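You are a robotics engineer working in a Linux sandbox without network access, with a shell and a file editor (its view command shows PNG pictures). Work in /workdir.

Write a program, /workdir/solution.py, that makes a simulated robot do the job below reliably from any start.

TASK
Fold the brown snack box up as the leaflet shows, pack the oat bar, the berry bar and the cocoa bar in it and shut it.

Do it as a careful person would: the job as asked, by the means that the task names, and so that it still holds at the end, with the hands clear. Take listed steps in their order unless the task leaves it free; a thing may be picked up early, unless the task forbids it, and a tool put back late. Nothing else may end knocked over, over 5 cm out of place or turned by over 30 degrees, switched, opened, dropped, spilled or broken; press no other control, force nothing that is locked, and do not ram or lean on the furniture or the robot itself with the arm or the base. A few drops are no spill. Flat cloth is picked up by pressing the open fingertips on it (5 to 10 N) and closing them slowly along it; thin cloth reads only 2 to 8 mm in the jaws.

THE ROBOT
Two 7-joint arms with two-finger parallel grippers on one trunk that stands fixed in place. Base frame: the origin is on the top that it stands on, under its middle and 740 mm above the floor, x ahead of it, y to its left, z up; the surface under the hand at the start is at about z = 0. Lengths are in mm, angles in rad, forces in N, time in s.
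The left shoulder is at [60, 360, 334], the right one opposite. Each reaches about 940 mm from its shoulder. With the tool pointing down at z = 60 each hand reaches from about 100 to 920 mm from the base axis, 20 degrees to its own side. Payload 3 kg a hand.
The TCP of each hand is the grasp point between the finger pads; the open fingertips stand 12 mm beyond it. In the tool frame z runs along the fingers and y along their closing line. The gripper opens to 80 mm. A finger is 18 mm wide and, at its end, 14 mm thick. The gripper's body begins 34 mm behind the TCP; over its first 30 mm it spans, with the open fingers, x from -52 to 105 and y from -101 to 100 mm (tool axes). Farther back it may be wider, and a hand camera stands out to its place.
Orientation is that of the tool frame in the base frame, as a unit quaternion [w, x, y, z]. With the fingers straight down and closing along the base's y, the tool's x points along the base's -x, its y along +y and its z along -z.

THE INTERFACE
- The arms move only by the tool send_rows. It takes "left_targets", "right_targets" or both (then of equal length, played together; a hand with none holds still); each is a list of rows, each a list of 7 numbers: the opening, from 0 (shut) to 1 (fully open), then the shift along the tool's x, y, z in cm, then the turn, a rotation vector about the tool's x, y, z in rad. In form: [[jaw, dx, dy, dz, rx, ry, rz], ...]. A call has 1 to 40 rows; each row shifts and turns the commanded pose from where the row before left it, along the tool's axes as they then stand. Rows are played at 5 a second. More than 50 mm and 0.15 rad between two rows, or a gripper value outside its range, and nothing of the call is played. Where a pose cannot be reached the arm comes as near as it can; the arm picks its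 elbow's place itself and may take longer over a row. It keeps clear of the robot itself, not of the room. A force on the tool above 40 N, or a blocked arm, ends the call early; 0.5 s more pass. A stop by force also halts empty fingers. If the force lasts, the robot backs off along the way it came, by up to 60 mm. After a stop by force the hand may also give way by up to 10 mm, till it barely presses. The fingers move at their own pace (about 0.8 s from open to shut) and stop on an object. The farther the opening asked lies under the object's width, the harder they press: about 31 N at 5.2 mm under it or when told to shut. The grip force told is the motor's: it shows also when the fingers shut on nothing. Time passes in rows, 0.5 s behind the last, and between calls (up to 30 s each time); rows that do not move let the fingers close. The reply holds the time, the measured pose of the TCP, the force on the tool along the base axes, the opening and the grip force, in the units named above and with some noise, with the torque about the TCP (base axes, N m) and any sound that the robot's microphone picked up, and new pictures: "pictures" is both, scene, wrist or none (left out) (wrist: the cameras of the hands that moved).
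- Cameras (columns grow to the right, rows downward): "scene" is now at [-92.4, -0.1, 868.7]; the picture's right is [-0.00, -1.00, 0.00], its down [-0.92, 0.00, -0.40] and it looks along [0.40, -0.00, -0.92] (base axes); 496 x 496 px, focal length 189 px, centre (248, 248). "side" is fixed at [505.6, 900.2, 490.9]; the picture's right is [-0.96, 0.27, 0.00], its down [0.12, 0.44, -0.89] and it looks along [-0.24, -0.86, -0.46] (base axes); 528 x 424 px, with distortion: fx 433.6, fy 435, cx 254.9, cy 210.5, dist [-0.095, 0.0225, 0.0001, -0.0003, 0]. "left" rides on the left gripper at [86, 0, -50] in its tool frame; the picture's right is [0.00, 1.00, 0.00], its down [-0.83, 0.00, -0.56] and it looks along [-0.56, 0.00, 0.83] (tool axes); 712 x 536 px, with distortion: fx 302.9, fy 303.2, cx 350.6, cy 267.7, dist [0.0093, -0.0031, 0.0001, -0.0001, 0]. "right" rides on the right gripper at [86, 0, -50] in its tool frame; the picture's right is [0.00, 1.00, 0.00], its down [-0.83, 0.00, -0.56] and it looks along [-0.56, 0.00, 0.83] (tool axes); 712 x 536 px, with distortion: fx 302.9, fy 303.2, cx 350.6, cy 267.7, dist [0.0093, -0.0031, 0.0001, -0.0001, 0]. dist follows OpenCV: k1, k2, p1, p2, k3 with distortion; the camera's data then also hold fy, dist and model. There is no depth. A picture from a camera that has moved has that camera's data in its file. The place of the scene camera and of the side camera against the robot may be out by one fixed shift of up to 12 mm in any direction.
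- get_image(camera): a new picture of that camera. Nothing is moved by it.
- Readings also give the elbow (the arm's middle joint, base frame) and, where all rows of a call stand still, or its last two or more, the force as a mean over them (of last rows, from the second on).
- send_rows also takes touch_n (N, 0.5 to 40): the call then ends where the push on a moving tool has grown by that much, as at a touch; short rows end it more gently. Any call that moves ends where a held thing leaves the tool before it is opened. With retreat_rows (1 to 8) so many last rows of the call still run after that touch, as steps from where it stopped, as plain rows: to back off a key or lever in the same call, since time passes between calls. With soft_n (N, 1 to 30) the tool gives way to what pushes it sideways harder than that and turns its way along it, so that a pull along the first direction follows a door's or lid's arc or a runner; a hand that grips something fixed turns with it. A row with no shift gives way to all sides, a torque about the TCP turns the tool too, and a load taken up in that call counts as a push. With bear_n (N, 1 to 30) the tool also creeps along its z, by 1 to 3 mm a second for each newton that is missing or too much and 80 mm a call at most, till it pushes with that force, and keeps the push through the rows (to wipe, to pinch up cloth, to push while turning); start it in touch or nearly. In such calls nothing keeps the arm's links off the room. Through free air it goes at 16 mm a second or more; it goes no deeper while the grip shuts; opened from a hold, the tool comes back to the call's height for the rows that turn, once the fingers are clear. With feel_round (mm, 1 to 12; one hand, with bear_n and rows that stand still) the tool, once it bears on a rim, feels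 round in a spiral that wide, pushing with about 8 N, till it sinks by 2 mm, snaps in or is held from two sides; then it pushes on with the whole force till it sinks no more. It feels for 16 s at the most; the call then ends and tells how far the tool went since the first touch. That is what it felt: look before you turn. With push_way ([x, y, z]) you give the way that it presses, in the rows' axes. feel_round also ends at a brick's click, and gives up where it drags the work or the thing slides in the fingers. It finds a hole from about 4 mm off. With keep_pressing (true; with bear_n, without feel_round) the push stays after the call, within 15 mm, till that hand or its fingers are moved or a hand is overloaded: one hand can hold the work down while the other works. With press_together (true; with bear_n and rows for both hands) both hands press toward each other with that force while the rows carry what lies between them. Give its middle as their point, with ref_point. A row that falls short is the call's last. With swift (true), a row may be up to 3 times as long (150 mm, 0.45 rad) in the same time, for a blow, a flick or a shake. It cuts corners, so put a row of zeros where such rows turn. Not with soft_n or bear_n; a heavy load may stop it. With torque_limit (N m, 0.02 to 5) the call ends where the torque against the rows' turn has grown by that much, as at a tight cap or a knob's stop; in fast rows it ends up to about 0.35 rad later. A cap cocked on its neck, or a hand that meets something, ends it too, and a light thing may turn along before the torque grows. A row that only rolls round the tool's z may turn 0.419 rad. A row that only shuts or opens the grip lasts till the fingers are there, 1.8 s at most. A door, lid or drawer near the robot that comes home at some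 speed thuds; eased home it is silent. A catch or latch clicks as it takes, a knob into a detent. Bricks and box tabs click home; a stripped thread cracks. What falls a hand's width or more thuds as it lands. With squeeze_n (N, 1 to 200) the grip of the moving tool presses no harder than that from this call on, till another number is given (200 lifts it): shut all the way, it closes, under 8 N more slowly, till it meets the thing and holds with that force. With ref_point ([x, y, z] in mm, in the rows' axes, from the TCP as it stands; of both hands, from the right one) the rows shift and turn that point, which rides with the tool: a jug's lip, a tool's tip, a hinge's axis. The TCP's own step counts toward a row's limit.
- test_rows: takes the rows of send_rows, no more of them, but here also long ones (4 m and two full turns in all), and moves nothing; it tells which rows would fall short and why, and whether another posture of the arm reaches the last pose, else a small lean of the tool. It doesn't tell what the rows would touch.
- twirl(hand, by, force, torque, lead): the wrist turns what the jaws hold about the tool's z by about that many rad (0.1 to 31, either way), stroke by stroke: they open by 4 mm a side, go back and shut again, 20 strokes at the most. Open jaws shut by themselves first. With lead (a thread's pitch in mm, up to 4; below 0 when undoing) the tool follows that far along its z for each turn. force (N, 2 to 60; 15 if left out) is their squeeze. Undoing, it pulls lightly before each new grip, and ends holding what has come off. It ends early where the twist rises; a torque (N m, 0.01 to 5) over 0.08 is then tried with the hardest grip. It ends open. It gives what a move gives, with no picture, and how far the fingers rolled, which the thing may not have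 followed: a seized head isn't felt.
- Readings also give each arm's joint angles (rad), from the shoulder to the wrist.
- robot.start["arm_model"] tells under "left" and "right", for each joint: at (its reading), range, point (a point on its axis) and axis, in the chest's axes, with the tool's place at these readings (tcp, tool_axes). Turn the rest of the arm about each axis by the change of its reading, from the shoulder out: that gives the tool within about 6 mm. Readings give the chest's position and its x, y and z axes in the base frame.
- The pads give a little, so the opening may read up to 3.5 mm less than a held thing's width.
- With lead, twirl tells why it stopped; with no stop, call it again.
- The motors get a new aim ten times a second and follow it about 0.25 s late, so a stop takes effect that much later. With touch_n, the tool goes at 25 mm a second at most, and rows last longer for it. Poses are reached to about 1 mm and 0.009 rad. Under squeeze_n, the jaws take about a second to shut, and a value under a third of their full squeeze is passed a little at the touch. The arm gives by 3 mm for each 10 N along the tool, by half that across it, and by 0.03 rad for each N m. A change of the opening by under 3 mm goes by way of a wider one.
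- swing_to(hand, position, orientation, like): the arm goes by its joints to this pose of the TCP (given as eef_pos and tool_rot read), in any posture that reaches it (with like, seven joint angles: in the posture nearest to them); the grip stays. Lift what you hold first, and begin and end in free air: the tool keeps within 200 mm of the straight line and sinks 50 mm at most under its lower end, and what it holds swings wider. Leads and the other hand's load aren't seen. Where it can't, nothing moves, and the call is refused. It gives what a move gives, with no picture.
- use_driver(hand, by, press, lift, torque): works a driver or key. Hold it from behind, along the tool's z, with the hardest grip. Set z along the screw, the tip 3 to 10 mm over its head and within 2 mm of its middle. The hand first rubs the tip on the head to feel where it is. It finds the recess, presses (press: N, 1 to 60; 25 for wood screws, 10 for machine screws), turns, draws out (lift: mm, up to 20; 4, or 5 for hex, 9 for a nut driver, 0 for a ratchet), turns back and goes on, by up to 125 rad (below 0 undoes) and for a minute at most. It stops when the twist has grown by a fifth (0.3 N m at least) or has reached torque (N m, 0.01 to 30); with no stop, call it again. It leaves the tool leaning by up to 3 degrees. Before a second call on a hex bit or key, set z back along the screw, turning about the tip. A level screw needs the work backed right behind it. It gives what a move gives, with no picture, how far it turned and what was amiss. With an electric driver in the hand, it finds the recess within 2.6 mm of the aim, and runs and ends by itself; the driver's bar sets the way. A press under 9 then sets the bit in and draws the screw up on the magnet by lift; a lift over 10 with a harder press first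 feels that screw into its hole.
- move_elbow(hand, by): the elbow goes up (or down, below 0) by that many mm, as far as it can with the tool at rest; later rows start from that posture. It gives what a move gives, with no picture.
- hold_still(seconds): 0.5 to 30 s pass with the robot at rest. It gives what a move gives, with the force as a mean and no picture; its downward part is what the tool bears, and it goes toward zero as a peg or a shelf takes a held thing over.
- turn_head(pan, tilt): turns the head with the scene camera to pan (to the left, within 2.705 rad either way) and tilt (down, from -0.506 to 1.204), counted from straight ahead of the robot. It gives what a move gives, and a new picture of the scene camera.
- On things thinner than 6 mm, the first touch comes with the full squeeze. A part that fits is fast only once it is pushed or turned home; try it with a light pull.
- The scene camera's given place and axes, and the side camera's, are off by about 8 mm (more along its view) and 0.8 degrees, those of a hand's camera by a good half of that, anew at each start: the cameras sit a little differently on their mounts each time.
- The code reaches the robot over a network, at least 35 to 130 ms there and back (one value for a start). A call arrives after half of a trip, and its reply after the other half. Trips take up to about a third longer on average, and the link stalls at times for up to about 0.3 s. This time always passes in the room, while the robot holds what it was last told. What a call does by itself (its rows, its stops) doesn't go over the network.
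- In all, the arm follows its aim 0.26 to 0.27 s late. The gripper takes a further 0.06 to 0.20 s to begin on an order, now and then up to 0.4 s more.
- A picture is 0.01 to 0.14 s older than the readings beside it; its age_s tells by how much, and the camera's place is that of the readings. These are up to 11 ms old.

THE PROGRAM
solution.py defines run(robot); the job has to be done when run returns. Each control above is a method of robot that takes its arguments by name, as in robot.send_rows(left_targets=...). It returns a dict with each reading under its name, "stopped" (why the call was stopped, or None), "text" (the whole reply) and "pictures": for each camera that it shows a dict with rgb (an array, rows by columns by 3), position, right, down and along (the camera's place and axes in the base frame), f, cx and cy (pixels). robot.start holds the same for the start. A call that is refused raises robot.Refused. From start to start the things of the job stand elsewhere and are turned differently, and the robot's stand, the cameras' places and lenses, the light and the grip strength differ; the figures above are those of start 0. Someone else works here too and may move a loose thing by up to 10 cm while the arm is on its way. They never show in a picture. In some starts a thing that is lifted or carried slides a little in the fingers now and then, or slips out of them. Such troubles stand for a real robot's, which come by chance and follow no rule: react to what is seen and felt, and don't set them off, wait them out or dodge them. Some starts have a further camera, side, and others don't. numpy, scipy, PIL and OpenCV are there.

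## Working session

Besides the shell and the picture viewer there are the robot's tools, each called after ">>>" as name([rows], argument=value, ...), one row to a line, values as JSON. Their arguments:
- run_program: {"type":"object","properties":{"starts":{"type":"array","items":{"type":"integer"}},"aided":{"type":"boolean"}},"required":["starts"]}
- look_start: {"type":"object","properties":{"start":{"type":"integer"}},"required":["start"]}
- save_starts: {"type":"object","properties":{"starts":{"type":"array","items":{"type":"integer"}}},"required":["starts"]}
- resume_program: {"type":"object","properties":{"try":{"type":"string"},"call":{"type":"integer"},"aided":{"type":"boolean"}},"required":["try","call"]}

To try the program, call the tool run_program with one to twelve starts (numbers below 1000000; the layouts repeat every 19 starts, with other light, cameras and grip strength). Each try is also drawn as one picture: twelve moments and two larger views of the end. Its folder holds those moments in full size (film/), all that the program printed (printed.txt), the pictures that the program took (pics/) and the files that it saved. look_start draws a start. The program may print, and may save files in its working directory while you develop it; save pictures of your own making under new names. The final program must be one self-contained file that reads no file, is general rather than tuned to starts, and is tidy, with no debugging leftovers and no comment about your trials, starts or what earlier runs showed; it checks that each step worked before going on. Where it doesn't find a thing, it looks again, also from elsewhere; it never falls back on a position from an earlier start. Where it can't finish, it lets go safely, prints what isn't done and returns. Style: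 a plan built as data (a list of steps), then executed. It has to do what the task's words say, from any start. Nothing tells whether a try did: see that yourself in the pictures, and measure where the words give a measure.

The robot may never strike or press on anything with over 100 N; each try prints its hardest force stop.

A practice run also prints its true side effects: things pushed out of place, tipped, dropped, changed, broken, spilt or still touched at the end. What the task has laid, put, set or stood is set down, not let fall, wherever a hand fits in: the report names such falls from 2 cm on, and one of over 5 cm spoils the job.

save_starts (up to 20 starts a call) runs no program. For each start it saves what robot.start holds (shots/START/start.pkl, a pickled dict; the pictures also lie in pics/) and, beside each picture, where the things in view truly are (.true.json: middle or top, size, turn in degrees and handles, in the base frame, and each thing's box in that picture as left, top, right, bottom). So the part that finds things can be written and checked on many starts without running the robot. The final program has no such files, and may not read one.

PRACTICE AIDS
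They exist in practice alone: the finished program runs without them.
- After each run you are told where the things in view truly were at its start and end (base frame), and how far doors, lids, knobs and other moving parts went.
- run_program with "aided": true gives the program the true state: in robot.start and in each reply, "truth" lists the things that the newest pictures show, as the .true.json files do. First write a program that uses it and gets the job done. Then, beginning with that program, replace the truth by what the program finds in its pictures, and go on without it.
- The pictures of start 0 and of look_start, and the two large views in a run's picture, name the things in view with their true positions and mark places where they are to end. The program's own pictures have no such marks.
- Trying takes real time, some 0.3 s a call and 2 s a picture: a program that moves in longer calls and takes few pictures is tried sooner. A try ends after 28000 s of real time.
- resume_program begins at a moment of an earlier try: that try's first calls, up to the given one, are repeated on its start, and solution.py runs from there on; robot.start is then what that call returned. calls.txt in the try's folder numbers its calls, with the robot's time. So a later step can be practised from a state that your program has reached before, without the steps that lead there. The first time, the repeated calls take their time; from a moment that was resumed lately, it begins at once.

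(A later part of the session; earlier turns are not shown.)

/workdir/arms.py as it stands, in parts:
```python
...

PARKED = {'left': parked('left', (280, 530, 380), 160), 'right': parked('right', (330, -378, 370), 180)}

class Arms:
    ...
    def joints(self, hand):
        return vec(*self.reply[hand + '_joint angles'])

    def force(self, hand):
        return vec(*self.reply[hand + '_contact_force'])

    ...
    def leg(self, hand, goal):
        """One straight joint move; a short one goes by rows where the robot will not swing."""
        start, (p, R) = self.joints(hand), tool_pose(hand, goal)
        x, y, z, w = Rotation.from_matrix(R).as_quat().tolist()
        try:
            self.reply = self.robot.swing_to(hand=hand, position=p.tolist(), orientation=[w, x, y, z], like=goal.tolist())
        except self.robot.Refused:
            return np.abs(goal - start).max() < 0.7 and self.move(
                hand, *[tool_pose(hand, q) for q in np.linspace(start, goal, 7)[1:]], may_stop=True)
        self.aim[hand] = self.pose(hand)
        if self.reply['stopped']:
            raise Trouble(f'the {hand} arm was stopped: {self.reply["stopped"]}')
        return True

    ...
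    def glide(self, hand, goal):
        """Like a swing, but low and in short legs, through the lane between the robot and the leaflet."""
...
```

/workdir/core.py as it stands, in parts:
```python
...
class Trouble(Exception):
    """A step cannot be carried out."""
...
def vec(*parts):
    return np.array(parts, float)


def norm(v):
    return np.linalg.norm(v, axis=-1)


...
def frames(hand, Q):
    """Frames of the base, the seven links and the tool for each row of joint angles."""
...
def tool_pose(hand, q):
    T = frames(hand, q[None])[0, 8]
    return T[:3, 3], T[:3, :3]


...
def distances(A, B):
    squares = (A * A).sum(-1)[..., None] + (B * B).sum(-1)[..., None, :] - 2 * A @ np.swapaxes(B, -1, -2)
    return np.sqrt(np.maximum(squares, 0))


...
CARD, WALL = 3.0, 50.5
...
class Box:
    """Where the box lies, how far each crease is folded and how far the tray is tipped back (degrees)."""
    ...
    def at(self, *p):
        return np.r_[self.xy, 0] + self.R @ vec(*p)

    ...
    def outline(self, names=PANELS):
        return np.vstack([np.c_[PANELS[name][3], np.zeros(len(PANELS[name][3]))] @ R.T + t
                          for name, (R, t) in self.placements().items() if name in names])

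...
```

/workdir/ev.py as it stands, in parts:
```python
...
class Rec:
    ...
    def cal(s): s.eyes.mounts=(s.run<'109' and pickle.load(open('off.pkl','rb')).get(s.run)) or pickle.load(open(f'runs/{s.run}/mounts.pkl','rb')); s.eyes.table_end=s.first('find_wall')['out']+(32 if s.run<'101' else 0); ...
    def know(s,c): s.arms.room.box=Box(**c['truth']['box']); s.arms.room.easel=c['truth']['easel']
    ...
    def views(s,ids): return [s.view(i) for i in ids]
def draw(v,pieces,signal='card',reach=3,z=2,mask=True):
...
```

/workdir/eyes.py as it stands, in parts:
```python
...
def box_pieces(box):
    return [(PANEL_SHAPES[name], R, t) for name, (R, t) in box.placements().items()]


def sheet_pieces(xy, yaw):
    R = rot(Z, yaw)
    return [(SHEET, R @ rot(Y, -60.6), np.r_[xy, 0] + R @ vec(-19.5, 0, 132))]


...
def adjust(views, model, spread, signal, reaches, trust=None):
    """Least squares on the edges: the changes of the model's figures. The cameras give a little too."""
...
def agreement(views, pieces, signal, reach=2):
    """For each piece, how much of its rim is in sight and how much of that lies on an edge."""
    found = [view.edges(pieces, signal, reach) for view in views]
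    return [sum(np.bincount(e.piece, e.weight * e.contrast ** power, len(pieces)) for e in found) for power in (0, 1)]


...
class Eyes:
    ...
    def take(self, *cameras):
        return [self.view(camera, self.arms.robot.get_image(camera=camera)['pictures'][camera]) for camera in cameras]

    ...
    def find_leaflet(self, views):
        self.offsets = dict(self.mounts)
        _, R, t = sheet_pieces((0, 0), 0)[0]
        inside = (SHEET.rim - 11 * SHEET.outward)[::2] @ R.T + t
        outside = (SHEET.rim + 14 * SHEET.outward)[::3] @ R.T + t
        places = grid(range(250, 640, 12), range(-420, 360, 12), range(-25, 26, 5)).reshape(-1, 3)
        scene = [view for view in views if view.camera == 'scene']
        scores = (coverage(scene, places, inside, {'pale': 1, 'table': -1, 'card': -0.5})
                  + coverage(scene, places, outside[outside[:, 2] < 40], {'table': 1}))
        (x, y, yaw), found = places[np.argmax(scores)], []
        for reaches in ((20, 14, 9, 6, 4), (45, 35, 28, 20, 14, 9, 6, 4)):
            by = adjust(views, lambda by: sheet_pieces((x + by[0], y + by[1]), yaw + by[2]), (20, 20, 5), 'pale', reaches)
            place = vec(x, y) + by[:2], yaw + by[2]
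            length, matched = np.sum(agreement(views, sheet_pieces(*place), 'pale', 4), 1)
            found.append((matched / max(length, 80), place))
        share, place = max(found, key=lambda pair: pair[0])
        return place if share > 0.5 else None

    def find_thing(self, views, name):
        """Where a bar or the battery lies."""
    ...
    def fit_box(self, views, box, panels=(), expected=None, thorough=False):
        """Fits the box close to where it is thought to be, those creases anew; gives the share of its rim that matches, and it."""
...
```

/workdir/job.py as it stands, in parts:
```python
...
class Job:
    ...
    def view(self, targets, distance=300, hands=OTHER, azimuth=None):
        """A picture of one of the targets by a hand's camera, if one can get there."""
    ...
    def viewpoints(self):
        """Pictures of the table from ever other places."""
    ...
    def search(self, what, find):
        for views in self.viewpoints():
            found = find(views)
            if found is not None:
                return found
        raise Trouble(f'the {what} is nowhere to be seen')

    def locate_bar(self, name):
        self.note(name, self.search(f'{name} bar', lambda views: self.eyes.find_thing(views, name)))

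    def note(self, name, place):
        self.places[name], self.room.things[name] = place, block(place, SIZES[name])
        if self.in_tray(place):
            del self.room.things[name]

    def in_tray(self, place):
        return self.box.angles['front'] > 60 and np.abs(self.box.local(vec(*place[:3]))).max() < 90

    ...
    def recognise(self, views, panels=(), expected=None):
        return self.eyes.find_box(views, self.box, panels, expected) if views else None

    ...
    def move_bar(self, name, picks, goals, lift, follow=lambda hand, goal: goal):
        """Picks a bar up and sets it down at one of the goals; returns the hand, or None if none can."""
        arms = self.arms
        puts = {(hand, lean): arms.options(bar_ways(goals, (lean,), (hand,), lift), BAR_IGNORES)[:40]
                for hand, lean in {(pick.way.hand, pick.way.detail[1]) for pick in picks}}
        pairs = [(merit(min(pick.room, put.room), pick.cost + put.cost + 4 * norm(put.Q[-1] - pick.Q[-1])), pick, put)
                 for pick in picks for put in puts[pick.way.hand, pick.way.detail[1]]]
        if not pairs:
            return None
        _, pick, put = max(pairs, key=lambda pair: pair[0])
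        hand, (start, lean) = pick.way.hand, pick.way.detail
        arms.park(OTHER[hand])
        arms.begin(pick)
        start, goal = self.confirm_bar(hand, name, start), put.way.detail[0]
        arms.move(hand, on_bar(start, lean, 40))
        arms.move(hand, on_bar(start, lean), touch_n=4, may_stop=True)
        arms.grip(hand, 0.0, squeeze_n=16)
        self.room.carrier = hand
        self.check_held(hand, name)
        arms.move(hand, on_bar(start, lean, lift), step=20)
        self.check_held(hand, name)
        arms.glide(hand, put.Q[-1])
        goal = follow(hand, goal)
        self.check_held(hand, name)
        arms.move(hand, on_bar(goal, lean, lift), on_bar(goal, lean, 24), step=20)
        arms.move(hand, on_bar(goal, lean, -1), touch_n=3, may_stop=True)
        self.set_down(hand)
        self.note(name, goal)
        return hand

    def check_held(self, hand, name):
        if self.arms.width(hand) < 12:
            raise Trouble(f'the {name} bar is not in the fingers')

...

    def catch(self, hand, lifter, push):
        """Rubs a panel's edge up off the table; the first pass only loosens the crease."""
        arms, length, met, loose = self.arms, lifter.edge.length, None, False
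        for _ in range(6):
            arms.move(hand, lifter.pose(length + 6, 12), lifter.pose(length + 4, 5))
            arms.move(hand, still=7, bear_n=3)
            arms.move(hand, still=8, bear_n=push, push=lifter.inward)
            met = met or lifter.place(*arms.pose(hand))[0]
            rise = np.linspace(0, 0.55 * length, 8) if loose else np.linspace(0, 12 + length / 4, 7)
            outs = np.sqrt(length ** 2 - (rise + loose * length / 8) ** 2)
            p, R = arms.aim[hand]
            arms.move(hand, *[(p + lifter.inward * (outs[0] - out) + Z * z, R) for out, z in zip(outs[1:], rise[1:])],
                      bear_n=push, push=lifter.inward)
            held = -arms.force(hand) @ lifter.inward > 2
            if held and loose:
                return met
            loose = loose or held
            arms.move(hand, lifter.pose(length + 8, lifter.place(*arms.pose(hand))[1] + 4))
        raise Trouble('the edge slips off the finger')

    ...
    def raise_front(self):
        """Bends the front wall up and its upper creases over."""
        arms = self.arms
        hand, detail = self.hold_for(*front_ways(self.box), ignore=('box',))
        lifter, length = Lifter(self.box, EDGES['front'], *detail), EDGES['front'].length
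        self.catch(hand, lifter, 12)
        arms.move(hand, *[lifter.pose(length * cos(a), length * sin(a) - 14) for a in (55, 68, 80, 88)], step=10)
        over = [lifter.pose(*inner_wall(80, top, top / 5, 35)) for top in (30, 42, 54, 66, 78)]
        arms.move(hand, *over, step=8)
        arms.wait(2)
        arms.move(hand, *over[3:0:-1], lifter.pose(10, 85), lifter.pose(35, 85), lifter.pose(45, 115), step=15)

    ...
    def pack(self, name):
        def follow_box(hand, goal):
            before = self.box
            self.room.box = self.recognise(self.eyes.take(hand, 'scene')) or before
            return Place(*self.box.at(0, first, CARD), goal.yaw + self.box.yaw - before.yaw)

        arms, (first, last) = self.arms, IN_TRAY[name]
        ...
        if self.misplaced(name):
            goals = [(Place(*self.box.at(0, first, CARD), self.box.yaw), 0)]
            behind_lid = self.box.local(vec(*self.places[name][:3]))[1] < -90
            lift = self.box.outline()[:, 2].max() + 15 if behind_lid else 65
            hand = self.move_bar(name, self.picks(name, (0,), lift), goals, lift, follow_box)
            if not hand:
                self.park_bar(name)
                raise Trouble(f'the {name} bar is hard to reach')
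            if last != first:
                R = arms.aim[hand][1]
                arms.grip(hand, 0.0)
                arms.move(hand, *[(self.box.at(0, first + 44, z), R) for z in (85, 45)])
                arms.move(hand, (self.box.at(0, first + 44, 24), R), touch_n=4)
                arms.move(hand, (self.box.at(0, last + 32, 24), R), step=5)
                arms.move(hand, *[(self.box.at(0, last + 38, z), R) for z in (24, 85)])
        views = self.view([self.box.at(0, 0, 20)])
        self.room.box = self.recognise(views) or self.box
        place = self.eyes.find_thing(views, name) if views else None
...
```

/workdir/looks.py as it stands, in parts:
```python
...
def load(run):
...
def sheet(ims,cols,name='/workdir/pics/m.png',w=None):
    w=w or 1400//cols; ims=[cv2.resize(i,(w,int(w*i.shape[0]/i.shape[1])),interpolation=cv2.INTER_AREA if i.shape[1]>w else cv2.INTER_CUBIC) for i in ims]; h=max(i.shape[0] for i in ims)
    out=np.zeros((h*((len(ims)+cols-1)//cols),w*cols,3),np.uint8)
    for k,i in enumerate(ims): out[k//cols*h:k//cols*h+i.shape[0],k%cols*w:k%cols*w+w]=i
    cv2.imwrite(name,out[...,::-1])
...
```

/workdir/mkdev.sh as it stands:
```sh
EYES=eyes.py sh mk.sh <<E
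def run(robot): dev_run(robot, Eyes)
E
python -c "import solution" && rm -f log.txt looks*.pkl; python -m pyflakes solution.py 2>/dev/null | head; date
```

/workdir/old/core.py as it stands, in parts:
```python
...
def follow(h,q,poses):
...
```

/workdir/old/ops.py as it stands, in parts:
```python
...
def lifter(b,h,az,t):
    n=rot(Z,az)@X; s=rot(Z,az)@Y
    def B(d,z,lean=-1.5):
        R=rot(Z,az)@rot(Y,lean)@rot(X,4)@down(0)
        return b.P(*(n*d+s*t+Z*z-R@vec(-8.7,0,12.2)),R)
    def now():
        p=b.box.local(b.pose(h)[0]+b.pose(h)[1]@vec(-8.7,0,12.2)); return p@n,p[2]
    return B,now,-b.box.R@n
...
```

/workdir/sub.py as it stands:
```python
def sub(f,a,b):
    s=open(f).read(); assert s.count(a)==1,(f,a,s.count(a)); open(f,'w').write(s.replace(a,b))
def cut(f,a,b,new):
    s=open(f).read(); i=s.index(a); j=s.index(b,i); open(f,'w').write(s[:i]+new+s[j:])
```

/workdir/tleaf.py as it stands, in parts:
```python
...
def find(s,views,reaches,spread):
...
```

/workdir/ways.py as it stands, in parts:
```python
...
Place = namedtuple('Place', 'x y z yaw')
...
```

```bash
cd /workdir && mkdir -p old/c10 && cp core.py arms.py ways.py eyes.py job.py old/c10/ && cat > t6.py <<'E'
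from ev import *
import sys
for run in sys.argv[1:]:
    shots,calls=load(run); r=None; n=0
    for c in calls:
        if c['fn']=='find_box' and 'pack' in c['step'] and len(c['ids'])==2:
            s=shots[c['ids'][0]]; h=s['camera']
            if h=='scene' or not 15<s['readings'][h+'_width']<39: continue
            n+=1
            if c['out'] is None:
                r=r or Rec(run); r.cal(); r.know(c); r.arms.room.carrier=h; vs=r.views(c['ids']); b=Box(**c['args'][0]); T=Box(**c['truth']['box'])
                sh,f=r.eyes.fit_box(vs,b); sh2,f2=r.eyes.fit_box(vs[1:],b)
                print(run,c['n'],c['ids'],round(sh,2),f.xy-T.xy,round(sh2,2),f2.xy-T.xy,flush=True)
    print(run,n,end='; ')
E
OMP_NUM_THREADS=1 python t6.py $(ls runs | grep "^11[12]_\|^109_")
```

```text
109_start21 0; 109_start28 0; 109_start29 0; 109_start30 0; 109_start31 0; 109_start32 0; 109_start33 0; 109_start34 0; 109_start37 0; 109_start57 0; 109_start70 0; 109_start71 0; 111_start101 3; 111_start88 3; 111_start89 3; 111_start90 3; 111_start91 3; 111_start92 0; 111_start93 3; 111_start94 3; 111_start95 3; 111_start96 3; 111_start97 3; 111_start98 3; 112_start100 689 [142, 143] 0.03 [ 157.47 -100.69] 0.17 [ 157.51 -100.76]
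112_start100 3; 112_start102 3; 112_start103 3; 112_start104 3; 112_start105 3; 112_start106 3; 112_start107 3; 112_start108 3; 112_start109 3; 112_start111 3; 112_start92 3; 112_start99 3; 
```

```bash
cd /workdir && cat > e1.py <<'E'
from sub import *
sub('arms.py','''        start, (p, R) = self.joints(hand), tool_pose(hand, goal)
        x, y, z, w''','''        start, (p, R) = self.joints(hand), tool_pose(hand, goal)
        if bulges(hand, start, goal):
            return self.leg(hand, (start + goal) / 2) and self.leg(hand, goal)
        x, y, z, w''')
sub('arms.py','''PARKED = {''','''def bulges(hand, start, goal):
    """Whether a straight joint move takes the tool so far round that the robot would choose another way for it."""
    path = frames(hand, np.linspace(start, goal, 13))[:, 8, :3, 3]
    return (distances(path, np.linspace(path[0], path[-1], 25)).min(1).max() > 150
            or path[:, 2].min() < min(path[0, 2], path[-1, 2]) - 38)


PARKED = {''')
sub('job.py','''    def catch(self, hand, lifter, push):
        """Rubs a panel's edge up off the table; the first pass only loosens the crease."""
        arms, length, met, loose = self.arms, lifter.edge.length, None, False''','''    def catch(self, hand, lifter, push, raised=False):
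        """Rubs a panel's edge up off the table; unless it is raised already, the first pass only loosens the crease."""
        arms, length, met, loose = self.arms, lifter.edge.length, None, raised''')
sub('job.py','''held = -arms.force(hand) @ lifter.inward > 2''','''held = raised or -arms.force(hand) @ lifter.inward > 2''')
sub('job.py','''        self.catch(hand, lifter, 12)
''','''        self.catch(hand, lifter, 12, raised=self.box.outline(['inner'])[:, 2].max() > 22)
''')
sub('job.py','''        goal = follow(hand, goal)
        self.check_held(hand, name)
''','''        goal = follow(hand, goal)
        if goal is None:
            arms.glide(hand, pick.Q[-1])
            goal = start
        self.check_held(hand, name)
''')
sub('job.py','''        """Picks a bar up and sets it down at one of the goals; returns the hand, or None if none can."""''',
'''        """Picks a bar up and sets it down at one of the goals; returns the hand, or None if none can.

        Over the goal, follow gives its exact place; if that is None, the bar is taken back."""''')
sub('job.py','''            before = self.box
            self.room.box = self.recognise(self.eyes.take(hand, 'scene')) or before
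            return Place(*self.box.at(0, first, CARD), goal.yaw + self.box.yaw - before.yaw)
''','''            before, views = self.box, self.eyes.take(hand, 'scene')
            box = self.recognise(views) or self.recognise(views[1:])
            self.room.box = box or before
            if box and norm(box.xy - before.xy) < 20 and abs(box.yaw - before.yaw) < 8:
                return Place(*box.at(0, first, CARD), goal.yaw + box.yaw - before.yaw)
            return None
''')
sub('job.py','''            if last != first:
''','''            if not self.in_tray(self.places[name]):
                raise Trouble('the box is not where it was')
            if last != first:
''')
sub('job.py','''        self.note(name, self.search(f'{name} bar', lambda views: self.eyes.find_thing(views, name)))
''','''        def find(views):
            place = self.eyes.find_thing(views, name)
            if place and self.in_tray(place):       # from afar, card in shadow can pass for a wrapper
                close = self.view([vec(*place[:3])])
                return self.eyes.find_thing(close, name) if close else place
            return place

        self.room.easel = self.eyes.find_leaflet(next(self.viewpoints())) or self.room.easel
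        self.note(name, self.search(f'{name} bar', find))
''')
E
python e1.py && cat > t7.py <<'E'
from ev import *
ims=[]
for run,n in (('112_start103',None),('112_start108',None),('112_start109',563),('111_start94',301)):
    r=Rec(run); r.cal()
    c=[c for c in r.calls if (c['n']==n if n else 'pack' in c['step'] and len(c['ids'])==3)][0]; r.know(c); vs=r.views(c['ids'])
    p=r.eyes.find_leaflet(vs); print(run,p,c['truth']['easel'],[np.sum(agreement([v],sheet_pieces(*c['truth']['easel']),'pale',4),1) for v in vs],p and [np.sum(agreement([v],sheet_pieces(*p),'pale',4),1) for v in vs])
    ims+=[draw(v,sheet_pieces(*(p or c['truth']['easel'])),'pale',4,z=2) for v in vs if v.camera=='scene']
sheet(ims,2)
E
OMP_NUM_THREADS=1 python t7.py
```

```text
112_start103 None (array([516., -80.]), 0.0) [array([138.81,  67.58]), array([39.83,  9.02]), array([69.06, 24.04])] None
112_start108 None (array([ 515., -142.]), 0.0) [array([138.35,  73.88]), array([40.7 , 13.13]), array([95.73, 61.46])] None
112_start109 (array([518.54, 277.86]), np.float64(0.23290613223148626)) (array([517., 100.]), 0.0) [array([48.45, 46.6 ]), array([43.41, 35.12])] [array([28.65, 15.73]), array([51.26, 39.21])]
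111_start94 (array([604.63,  59.26]), np.float64(17.90053639996459)) (array([ 516., -160.]), -1.0) [array([45.79, 45.79]), array([30.99, 25.07])] [array([20.39,  9.89]), array([58.99, 34.49])]
```

View /workdir/pics/m.png

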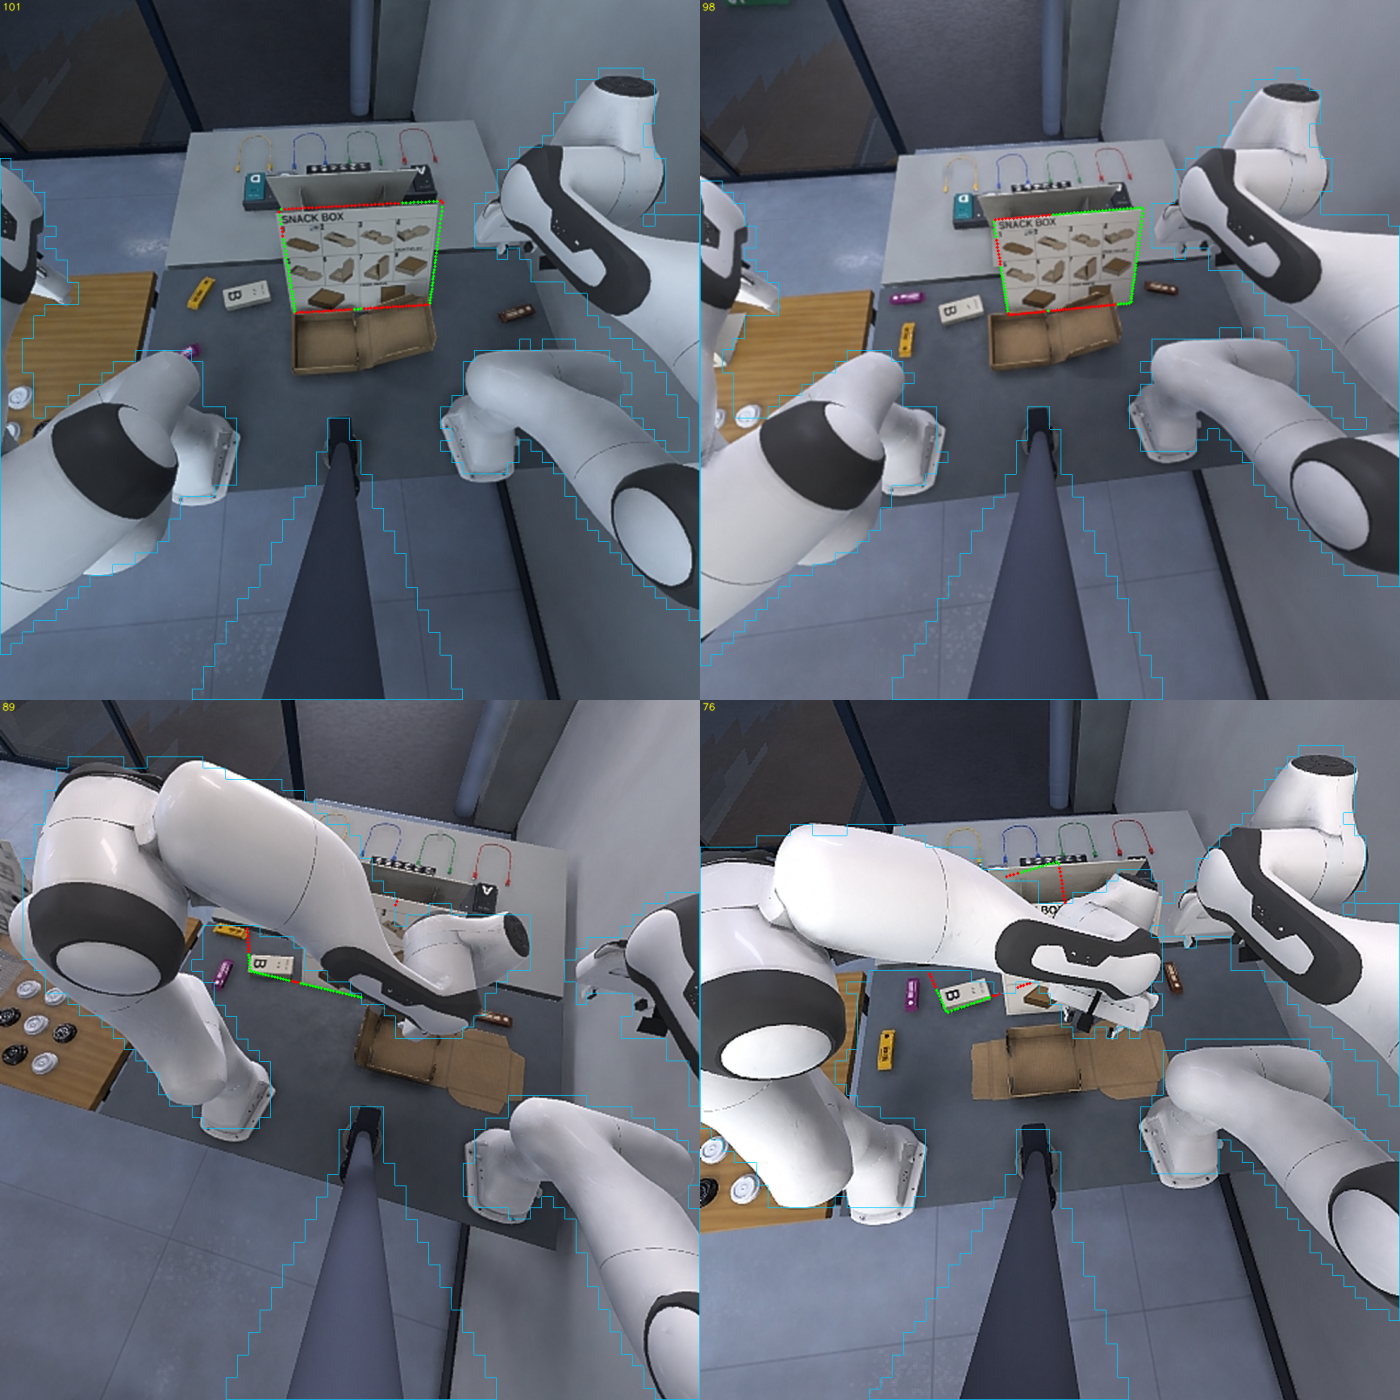

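```bash
cd /workdir && cat > e2.py <<'E'
from sub import *
sub('eyes.py','''        (x, y, yaw), found = places[np.argmax(scores)], []
''','''        (x, y, yaw), found, box = places[np.argmax(scores)], [], box_pieces(self.arms.room.box)
''')
sub('eyes.py','''            by = adjust(views, lambda by: sheet_pieces((x + by[0], y + by[1]), yaw + by[2]), (20, 20, 5), 'pale', reaches)
''','''            by = adjust(views, lambda by: sheet_pieces((x + by[0], y + by[1]), yaw + by[2]) + box, (20, 20, 5), 'pale', reaches,
                        trust=np.arange(1 + len(box)) == 0)
''')
sub('eyes.py','''            length, matched = np.sum(agreement(views, sheet_pieces(*place), 'pale', 4), 1)
            found.append((matched / max(length, 80), place))
''','''            length, matched = agreement(views, sheet_pieces(*place) + box, 'pale', 4)
            found.append((matched[0] / np.clip(length[0], 130, 190), place))
''')
E
python e2.py; cat > t5.py <<'E'
from ev import *
import sys,ev
for run in sys.argv[1:]:
    r=Rec(run); seen=set(); out={'pre':[],'end':[],2:[],3:[]}; bad=[]
    ncal=[c for c in r.calls if c['fn']=='calibrate'][-1]['n']
    for c in r.calls:
        ids=tuple(c['ids'])
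        if ids in seen or not any(r.shots[i]['camera']=='scene' for i in ids): continue
        if len(ids)==3 and r.shots[ids[0]]['camera']!='scene': continue
        if len(ids) not in (2,3): continue
        if c['n']>=ncal: r.cal(); r.know(c)
        seen.add(ids); k='pre' if c['n']<ncal else 'end' if c['step'].startswith('23') else len(ids)
        if k==2 and len(seen)%4: continue
        vs=r.views(ids); p=r.eyes.find_leaflet(vs); e=c['truth']['easel']
        err=None if p is None else max(np.abs(p[0]-e[0]).max(),3*abs(p[1]-e[1]))
        l,m=(x[0] for x in agreement(vs,sheet_pieces(*(p or e))+box_pieces(r.arms.room.box),'pale',4))
        out[k].append((err,m/np.clip(l,130,190)))
        if err and err>12: bad.append((c['n'],ids,round(err),round(l),round(m)))
    print(run[-5:],{k:(len(v),sum(x is None for x,_ in v),round(min([s for x,s in v if x is not None]+[9]),2).__float__()) for k,v in out.items()},bad,flush=True)
E
(OMP_NUM_THREADS=1 timeout 500 python t5.py $(ls runs | grep "^112_") > o1.txt & OMP_NUM_THREADS=1 timeout 500 python t5.py $(ls runs | grep "^111_") > o2.txt; wait); cat o1.txt o2.txt
```

```text
rt100 {'pre': (3, 0, 0.75), 'end': (0, 0, 9.0), 2: (17, 4, 0.71), 3: (13, 4, 0.88)} [(11, (4, 5), 15, 182, 136), (718, (150, 151, 152), 92, 229, 168)]
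rt102 {'pre': (3, 0, 0.69), 'end': (3, 0, 0.73), 2: (4, 0, 0.8), 3: (7, 4, 1.11)} []
rt103 {'pre': (3, 0, 0.68), 'end': (3, 0, 0.87), 2: (6, 5, 0.82), 3: (5, 4, 1.04)} [(23, (6, 7, 8), 98, 266, 188)]
rt104 {'pre': (3, 0, 0.77), 'end': (3, 0, 0.84), 2: (6, 2, 0.85), 3: (7, 3, 0.52)} [(626, (125, 126, 127), 110, 284, 100)]
rt105 {'pre': (3, 0, 0.58), 'end': (3, 0, 0.72), 2: (7, 4, 0.7), 3: (8, 0, 0.63)} [(23, (6, 7, 8), 51, 260, 191), (705, (149, 150, 151), 52, 255, 173)]
rt106 {'pre': (3, 0, 0.75), 'end': (3, 0, 0.7), 2: (4, 0, 0.64), 3: (6, 0, 0.6)} [(7, (1, 2, 3), 20, 254, 188), (11, (4, 5), 18, 192, 142), (23, (6, 7, 8), 34, 255, 186), (687, (139, 140, 141), 38, 248, 183)]
rt107 {'pre': (3, 0, 0.69), 'end': (3, 0, 0.64), 2: (3, 2, 0.84), 3: (5, 3, 1.0)} [(11, (4, 5), 16, 179, 123)]
rt108 {'pre': (3, 0, 0.74), 'end': (3, 0, 0.93), 2: (4, 2, 0.89), 3: (8, 6, 1.19)} []
rt109 {'pre': (3, 0, 0.66), 'end': (3, 0, 0.73), 2: (6, 6, 9.0), 3: (6, 0, 0.78)} [(23, (6, 7, 8), 77, 269, 205), (52, (19, 20, 21), 83, 276, 206), (903, (156, 157, 158), 83, 212, 140)]
rt111 {'pre': (3, 0, 0.72), 'end': (3, 0, 0.72), 2: (6, 3, 0.71), 3: (9, 0, 0.61)} [(23, (6, 7, 8), 155, 259, 185), (99, (39, 40, 41), 15, 276, 190), (154, (61, 62, 63), 15, 276, 191), (191, (69, 70, 71), 15, 285, 192), (684, (152, 153, 154), 17, 195, 117), (708, (159, 160, 161), 15, 199, 120), (737, (166, 167, 168), 15, 200, 121), (812, (185, 186), 13, 198, 136), (824, (187, 188, 189), 156, 226, 154)]
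art92 {'pre': (3, 0, 0.77), 'end': (3, 0, 0.82), 2: (4, 0, 0.85), 3: (9, 2, 0.8)} [(23, (6, 7, 8), 152, 248, 146), (773, (170, 171, 172), 153, 225, 193)]
art99 {'pre': (3, 0, 0.79), 'end': (3, 0, 0.66), 2: (6, 3, 0.5), 3: (6, 4, 0.98)} [(366, (73, 74), 140, 129, 66), (671, (140, 141, 142), 14, 216, 144)]
rt101 {'pre': (3, 0, 0.69), 'end': (3, 0, 0.7), 2: (6, 5, 0.69), 3: (6, 3, 1.19)} [(11, (4, 5), 29, 161, 111)]
art88 {'pre': (3, 0, 0.8), 'end': (3, 0, 0.76), 2: (3, 0, 0.68), 3: (12, 3, 1.13)} [(11, (4, 5), 16, 179, 143)]
art89 {'pre': (3, 0, 0.7), 'end': (3, 0, 0.69), 2: (5, 2, 0.87), 3: (7, 5, 1.11)} []
art90 {'pre': (3, 0, 0.72), 'end': (3, 0, 0.82), 2: (7, 3, 0.65), 3: (6, 0, 0.9)} [(23, (6, 7, 8), 74, 270, 222), (113, (34, 35), 22, 133, 92), (746, (150, 151, 152), 80, 215, 156)]
art91 {'pre': (3, 0, 0.8), 'end': (3, 0, 0.86), 2: (7, 6, 0.82), 3: (6, 0, 0.9)} [(23, (6, 7, 8), 87, 266, 229), (747, (148, 149, 150), 85, 208, 165)]
art92 {'pre': (3, 0, 0.77), 'end': (0, 0, 9.0), 2: (0, 0, 9.0), 3: (8, 0, 1.17)} [(23, (6, 7, 8), 152, 249, 146)]
art93 {'pre': (3, 0, 0.86), 'end': (3, 0, 0.78), 2: (5, 1, 0.53), 3: (7, 4, 1.22)} [(11, (4, 5), 13, 175, 150), (205, (50, 51), 14, 96, 69)]
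art94 {'pre': (1, 0, 1.17), 'end': (1, 0, 1.04), 2: (6, 3, 0.72), 3: (12, 1, 0.52)} [(574, (119, 120, 121), 134, 278, 100), (599, (126, 127, 128), 139, 275, 99), (627, (133, 134, 135), 139, 275, 101)]
art95 {'pre': (3, 0, 0.95), 'end': (3, 0, 0.95), 2: (7, 1, 0.69), 3: (6, 4, 1.16)} []
art96 {'pre': (3, 0, 0.78), 'end': (3, 0, 0.86), 2: (5, 2, 0.79), 3: (7, 0, 0.89)} [(23, (6, 7, 8), 112, 270, 226), (53, (19, 20, 21), 112, 277, 231), (748, (154, 155, 156), 117, 240, 190)]
art97 {'pre': (3, 0, 0.61), 'end': (3, 0, 0.69), 2: (5, 1, 0.78), 3: (9, 3, 1.11)} []
art98 {'pre': (3, 0, 0.8), 'end': (3, 0, 0.82), 2: (5, 2, 0.7), 3: (6, 4, 1.0)} [(23, (6, 7, 8), 42, 261, 192)]
```

```bash
cd /workdir && cat > e3.py <<'E'
from sub import *
sub('eyes.py','''        (x, y, yaw), found, box = places[np.argmax(scores)], [], box_pieces(self.arms.room.box)
        for reaches in ((20, 14, 9, 6, 4), (45, 35, 28, 20, 14, 9, 6, 4)):
''','''        room, found = self.arms.room, []
        guesses, box = [places[np.argmax(scores)]] + ([np.r_[room.easel]] if room.easel else []), box_pieces(room.box)
        for (x, y, yaw), reaches in product(guesses, ((20, 14, 9, 6, 4), (45, 35, 28, 20, 14, 9, 6, 4))):
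''')
sub('eyes.py','''np.clip(length[0], 130, 190)''','''max(length[0], 130)''')
sub('eyes.py','''{'pale': 1, 'table': -1, 'card': -0.5})''','''{'pale': 1, 'table': -1})''')
sub('eyes.py','''{'table': 1}))''','''{'table': 1, 'card': 1}))''')
E
python e3.py; sed -i 's/np.clip(l,130,190)/max(l,130)/; s/vs=r.views(ids); p=/vs=r.views(ids); r.arms.room.easel=None; p=/; s/if err and err>12:/if err and err>22 and not (abs(p[0][0]-514)<8 and abs(p[0][1]-e[0][1])<12):/' t5.py
(OMP_NUM_THREADS=1 timeout 500 python t5.py $(ls runs | grep "^112_") > o1.txt & OMP_NUM_THREADS=1 timeout 500 python t5.py $(ls runs | grep "^111_") > o2.txt; wait); cat o1.txt o2.txt
```

```text
rt100 {'pre': (3, 0, 0.75), 'end': (0, 0, 9.0), 2: (17, 4, 0.71), 3: (13, 0, 0.68)} [(718, (150, 151, 152), 93, 229, 168)]
rt102 {'pre': (3, 0, 0.69), 'end': (3, 0, 0.73), 2: (4, 1, 0.8), 3: (7, 0, 0.71)} []
rt103 {'pre': (3, 0, 0.6), 'end': (3, 0, 0.73), 2: (6, 3, 0.69), 3: (5, 0, 0.61)} []
rt104 {'pre': (3, 0, 0.77), 'end': (3, 0, 0.84), 2: (6, 2, 0.7), 3: (7, 0, 0.84)} []
rt105 {'pre': (3, 0, 0.58), 'end': (3, 0, 0.68), 2: (7, 4, 0.7), 3: (8, 0, 0.59)} [(705, (149, 150, 151), 52, 255, 173)]
rt106 {'pre': (3, 0, 0.73), 'end': (3, 0, 0.7), 2: (4, 1, 0.64), 3: (6, 0, 0.6)} [(687, (139, 140, 141), 38, 248, 183)]
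rt107 {'pre': (3, 0, 0.69), 'end': (3, 0, 0.64), 2: (3, 2, 0.84), 3: (5, 0, 0.56)} []
rt108 {'pre': (3, 0, 0.74), 'end': (3, 0, 0.77), 2: (4, 2, 0.89), 3: (8, 0, 0.42)} []
rt109 {'pre': (3, 0, 0.66), 'end': (3, 0, 0.66), 2: (6, 5, 0.74), 3: (6, 0, 0.67)} [(903, (156, 157, 158), 83, 212, 140)]
rt111 {'pre': (3, 0, 0.7), 'end': (3, 0, 0.68), 2: (6, 4, 0.82), 3: (9, 0, 0.6)} [(23, (6, 7, 8), 155, 259, 185), (824, (187, 188, 189), 156, 226, 154)]
art92 {'pre': (3, 0, 0.59), 'end': (3, 0, 0.79), 2: (4, 0, 0.85), 3: (9, 0, 0.77)} [(773, (170, 171, 172), 153, 225, 193)]
art99 {'pre': (3, 0, 0.63), 'end': (3, 0, 0.65), 2: (6, 3, 0.5), 3: (6, 0, 0.54)} [(366, (73, 74), 140, 129, 66)]
rt101 {'pre': (3, 0, 0.69), 'end': (3, 0, 0.7), 2: (6, 5, 0.69), 3: (6, 3, 0.81)} [(11, (4, 5), 29, 161, 111)]
art88 {'pre': (3, 0, 0.78), 'end': (3, 0, 0.76), 2: (3, 0, 0.68), 3: (12, 0, 0.71)} []
art89 {'pre': (3, 0, 0.7), 'end': (3, 0, 0.69), 2: (5, 2, 0.87), 3: (7, 0, 0.68)} []
art90 {'pre': (3, 0, 0.72), 'end': (3, 0, 0.73), 2: (7, 3, 0.65), 3: (6, 0, 0.77)} [(746, (150, 151, 152), 80, 215, 156)]
art91 {'pre': (3, 0, 0.8), 'end': (3, 0, 0.79), 2: (7, 6, 0.82), 3: (6, 0, 0.81)} [(747, (148, 149, 150), 85, 208, 165)]
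art92 {'pre': (3, 0, 0.59), 'end': (0, 0, 9.0), 2: (0, 0, 9.0), 3: (8, 0, 0.84)} []
art93 {'pre': (3, 0, 0.83), 'end': (3, 0, 0.78), 2: (5, 2, 0.53), 3: (7, 3, 0.75)} []
art94 {'pre': (1, 0, 0.81), 'end': (1, 0, 0.78), 2: (6, 3, 0.72), 3: (12, 0, 0.7)} []
art95 {'pre': (3, 0, 0.84), 'end': (3, 0, 0.8), 2: (7, 0, 0.69), 3: (6, 0, 0.81)} []
art96 {'pre': (3, 0, 0.78), 'end': (3, 0, 0.79), 2: (5, 3, 0.88), 3: (7, 0, 0.79)} [(748, (154, 155, 156), 117, 240, 190)]
art97 {'pre': (3, 0, 0.61), 'end': (3, 0, 0.69), 2: (5, 1, 0.78), 3: (9, 0, 0.68)} []
art98 {'pre': (3, 0, 0.74), 'end': (3, 0, 0.72), 2: (5, 2, 0.7), 3: (6, 0, 0.55)} []
```

```bash
cd /workdir && cat > e4.py <<'E'
from sub import *
sub('eyes.py','''max(length[0], 130)''','''max(length[0], 170)''')
sub('eyes.py','''return place if share > 0.5 else None''','''return place if share > 0.45 else None''')
E
python e4.py && sh mkdev.sh && cat > t8.py <<'E'
from ev import *
q0=PARKED['right']; q1=vec(1.22,1.19,0.06,0.82,-0.41,1.08,-1.67)
print(bulges('right',q0,q1),bulges('right',q0,(q0+q1)/2),bulges('right',(q0+q1)/2,q1),bulges('right',q0,q0))
r=Rec('112_start108'); r.cal(); c=[c for c in r.calls if c['n']==531][0]; r.know(c); print(r.eyes.find_leaflet(r.views(c['ids'])),c['truth']['easel'])
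E
OMP_NUM_THREADS=1 python t8.py
```

```text
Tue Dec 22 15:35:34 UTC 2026
True False False False
(array([ 501.26, -110.05]), np.float64(-3.1524795663156238)) (array([ 502., -110.]), -4.0)
```

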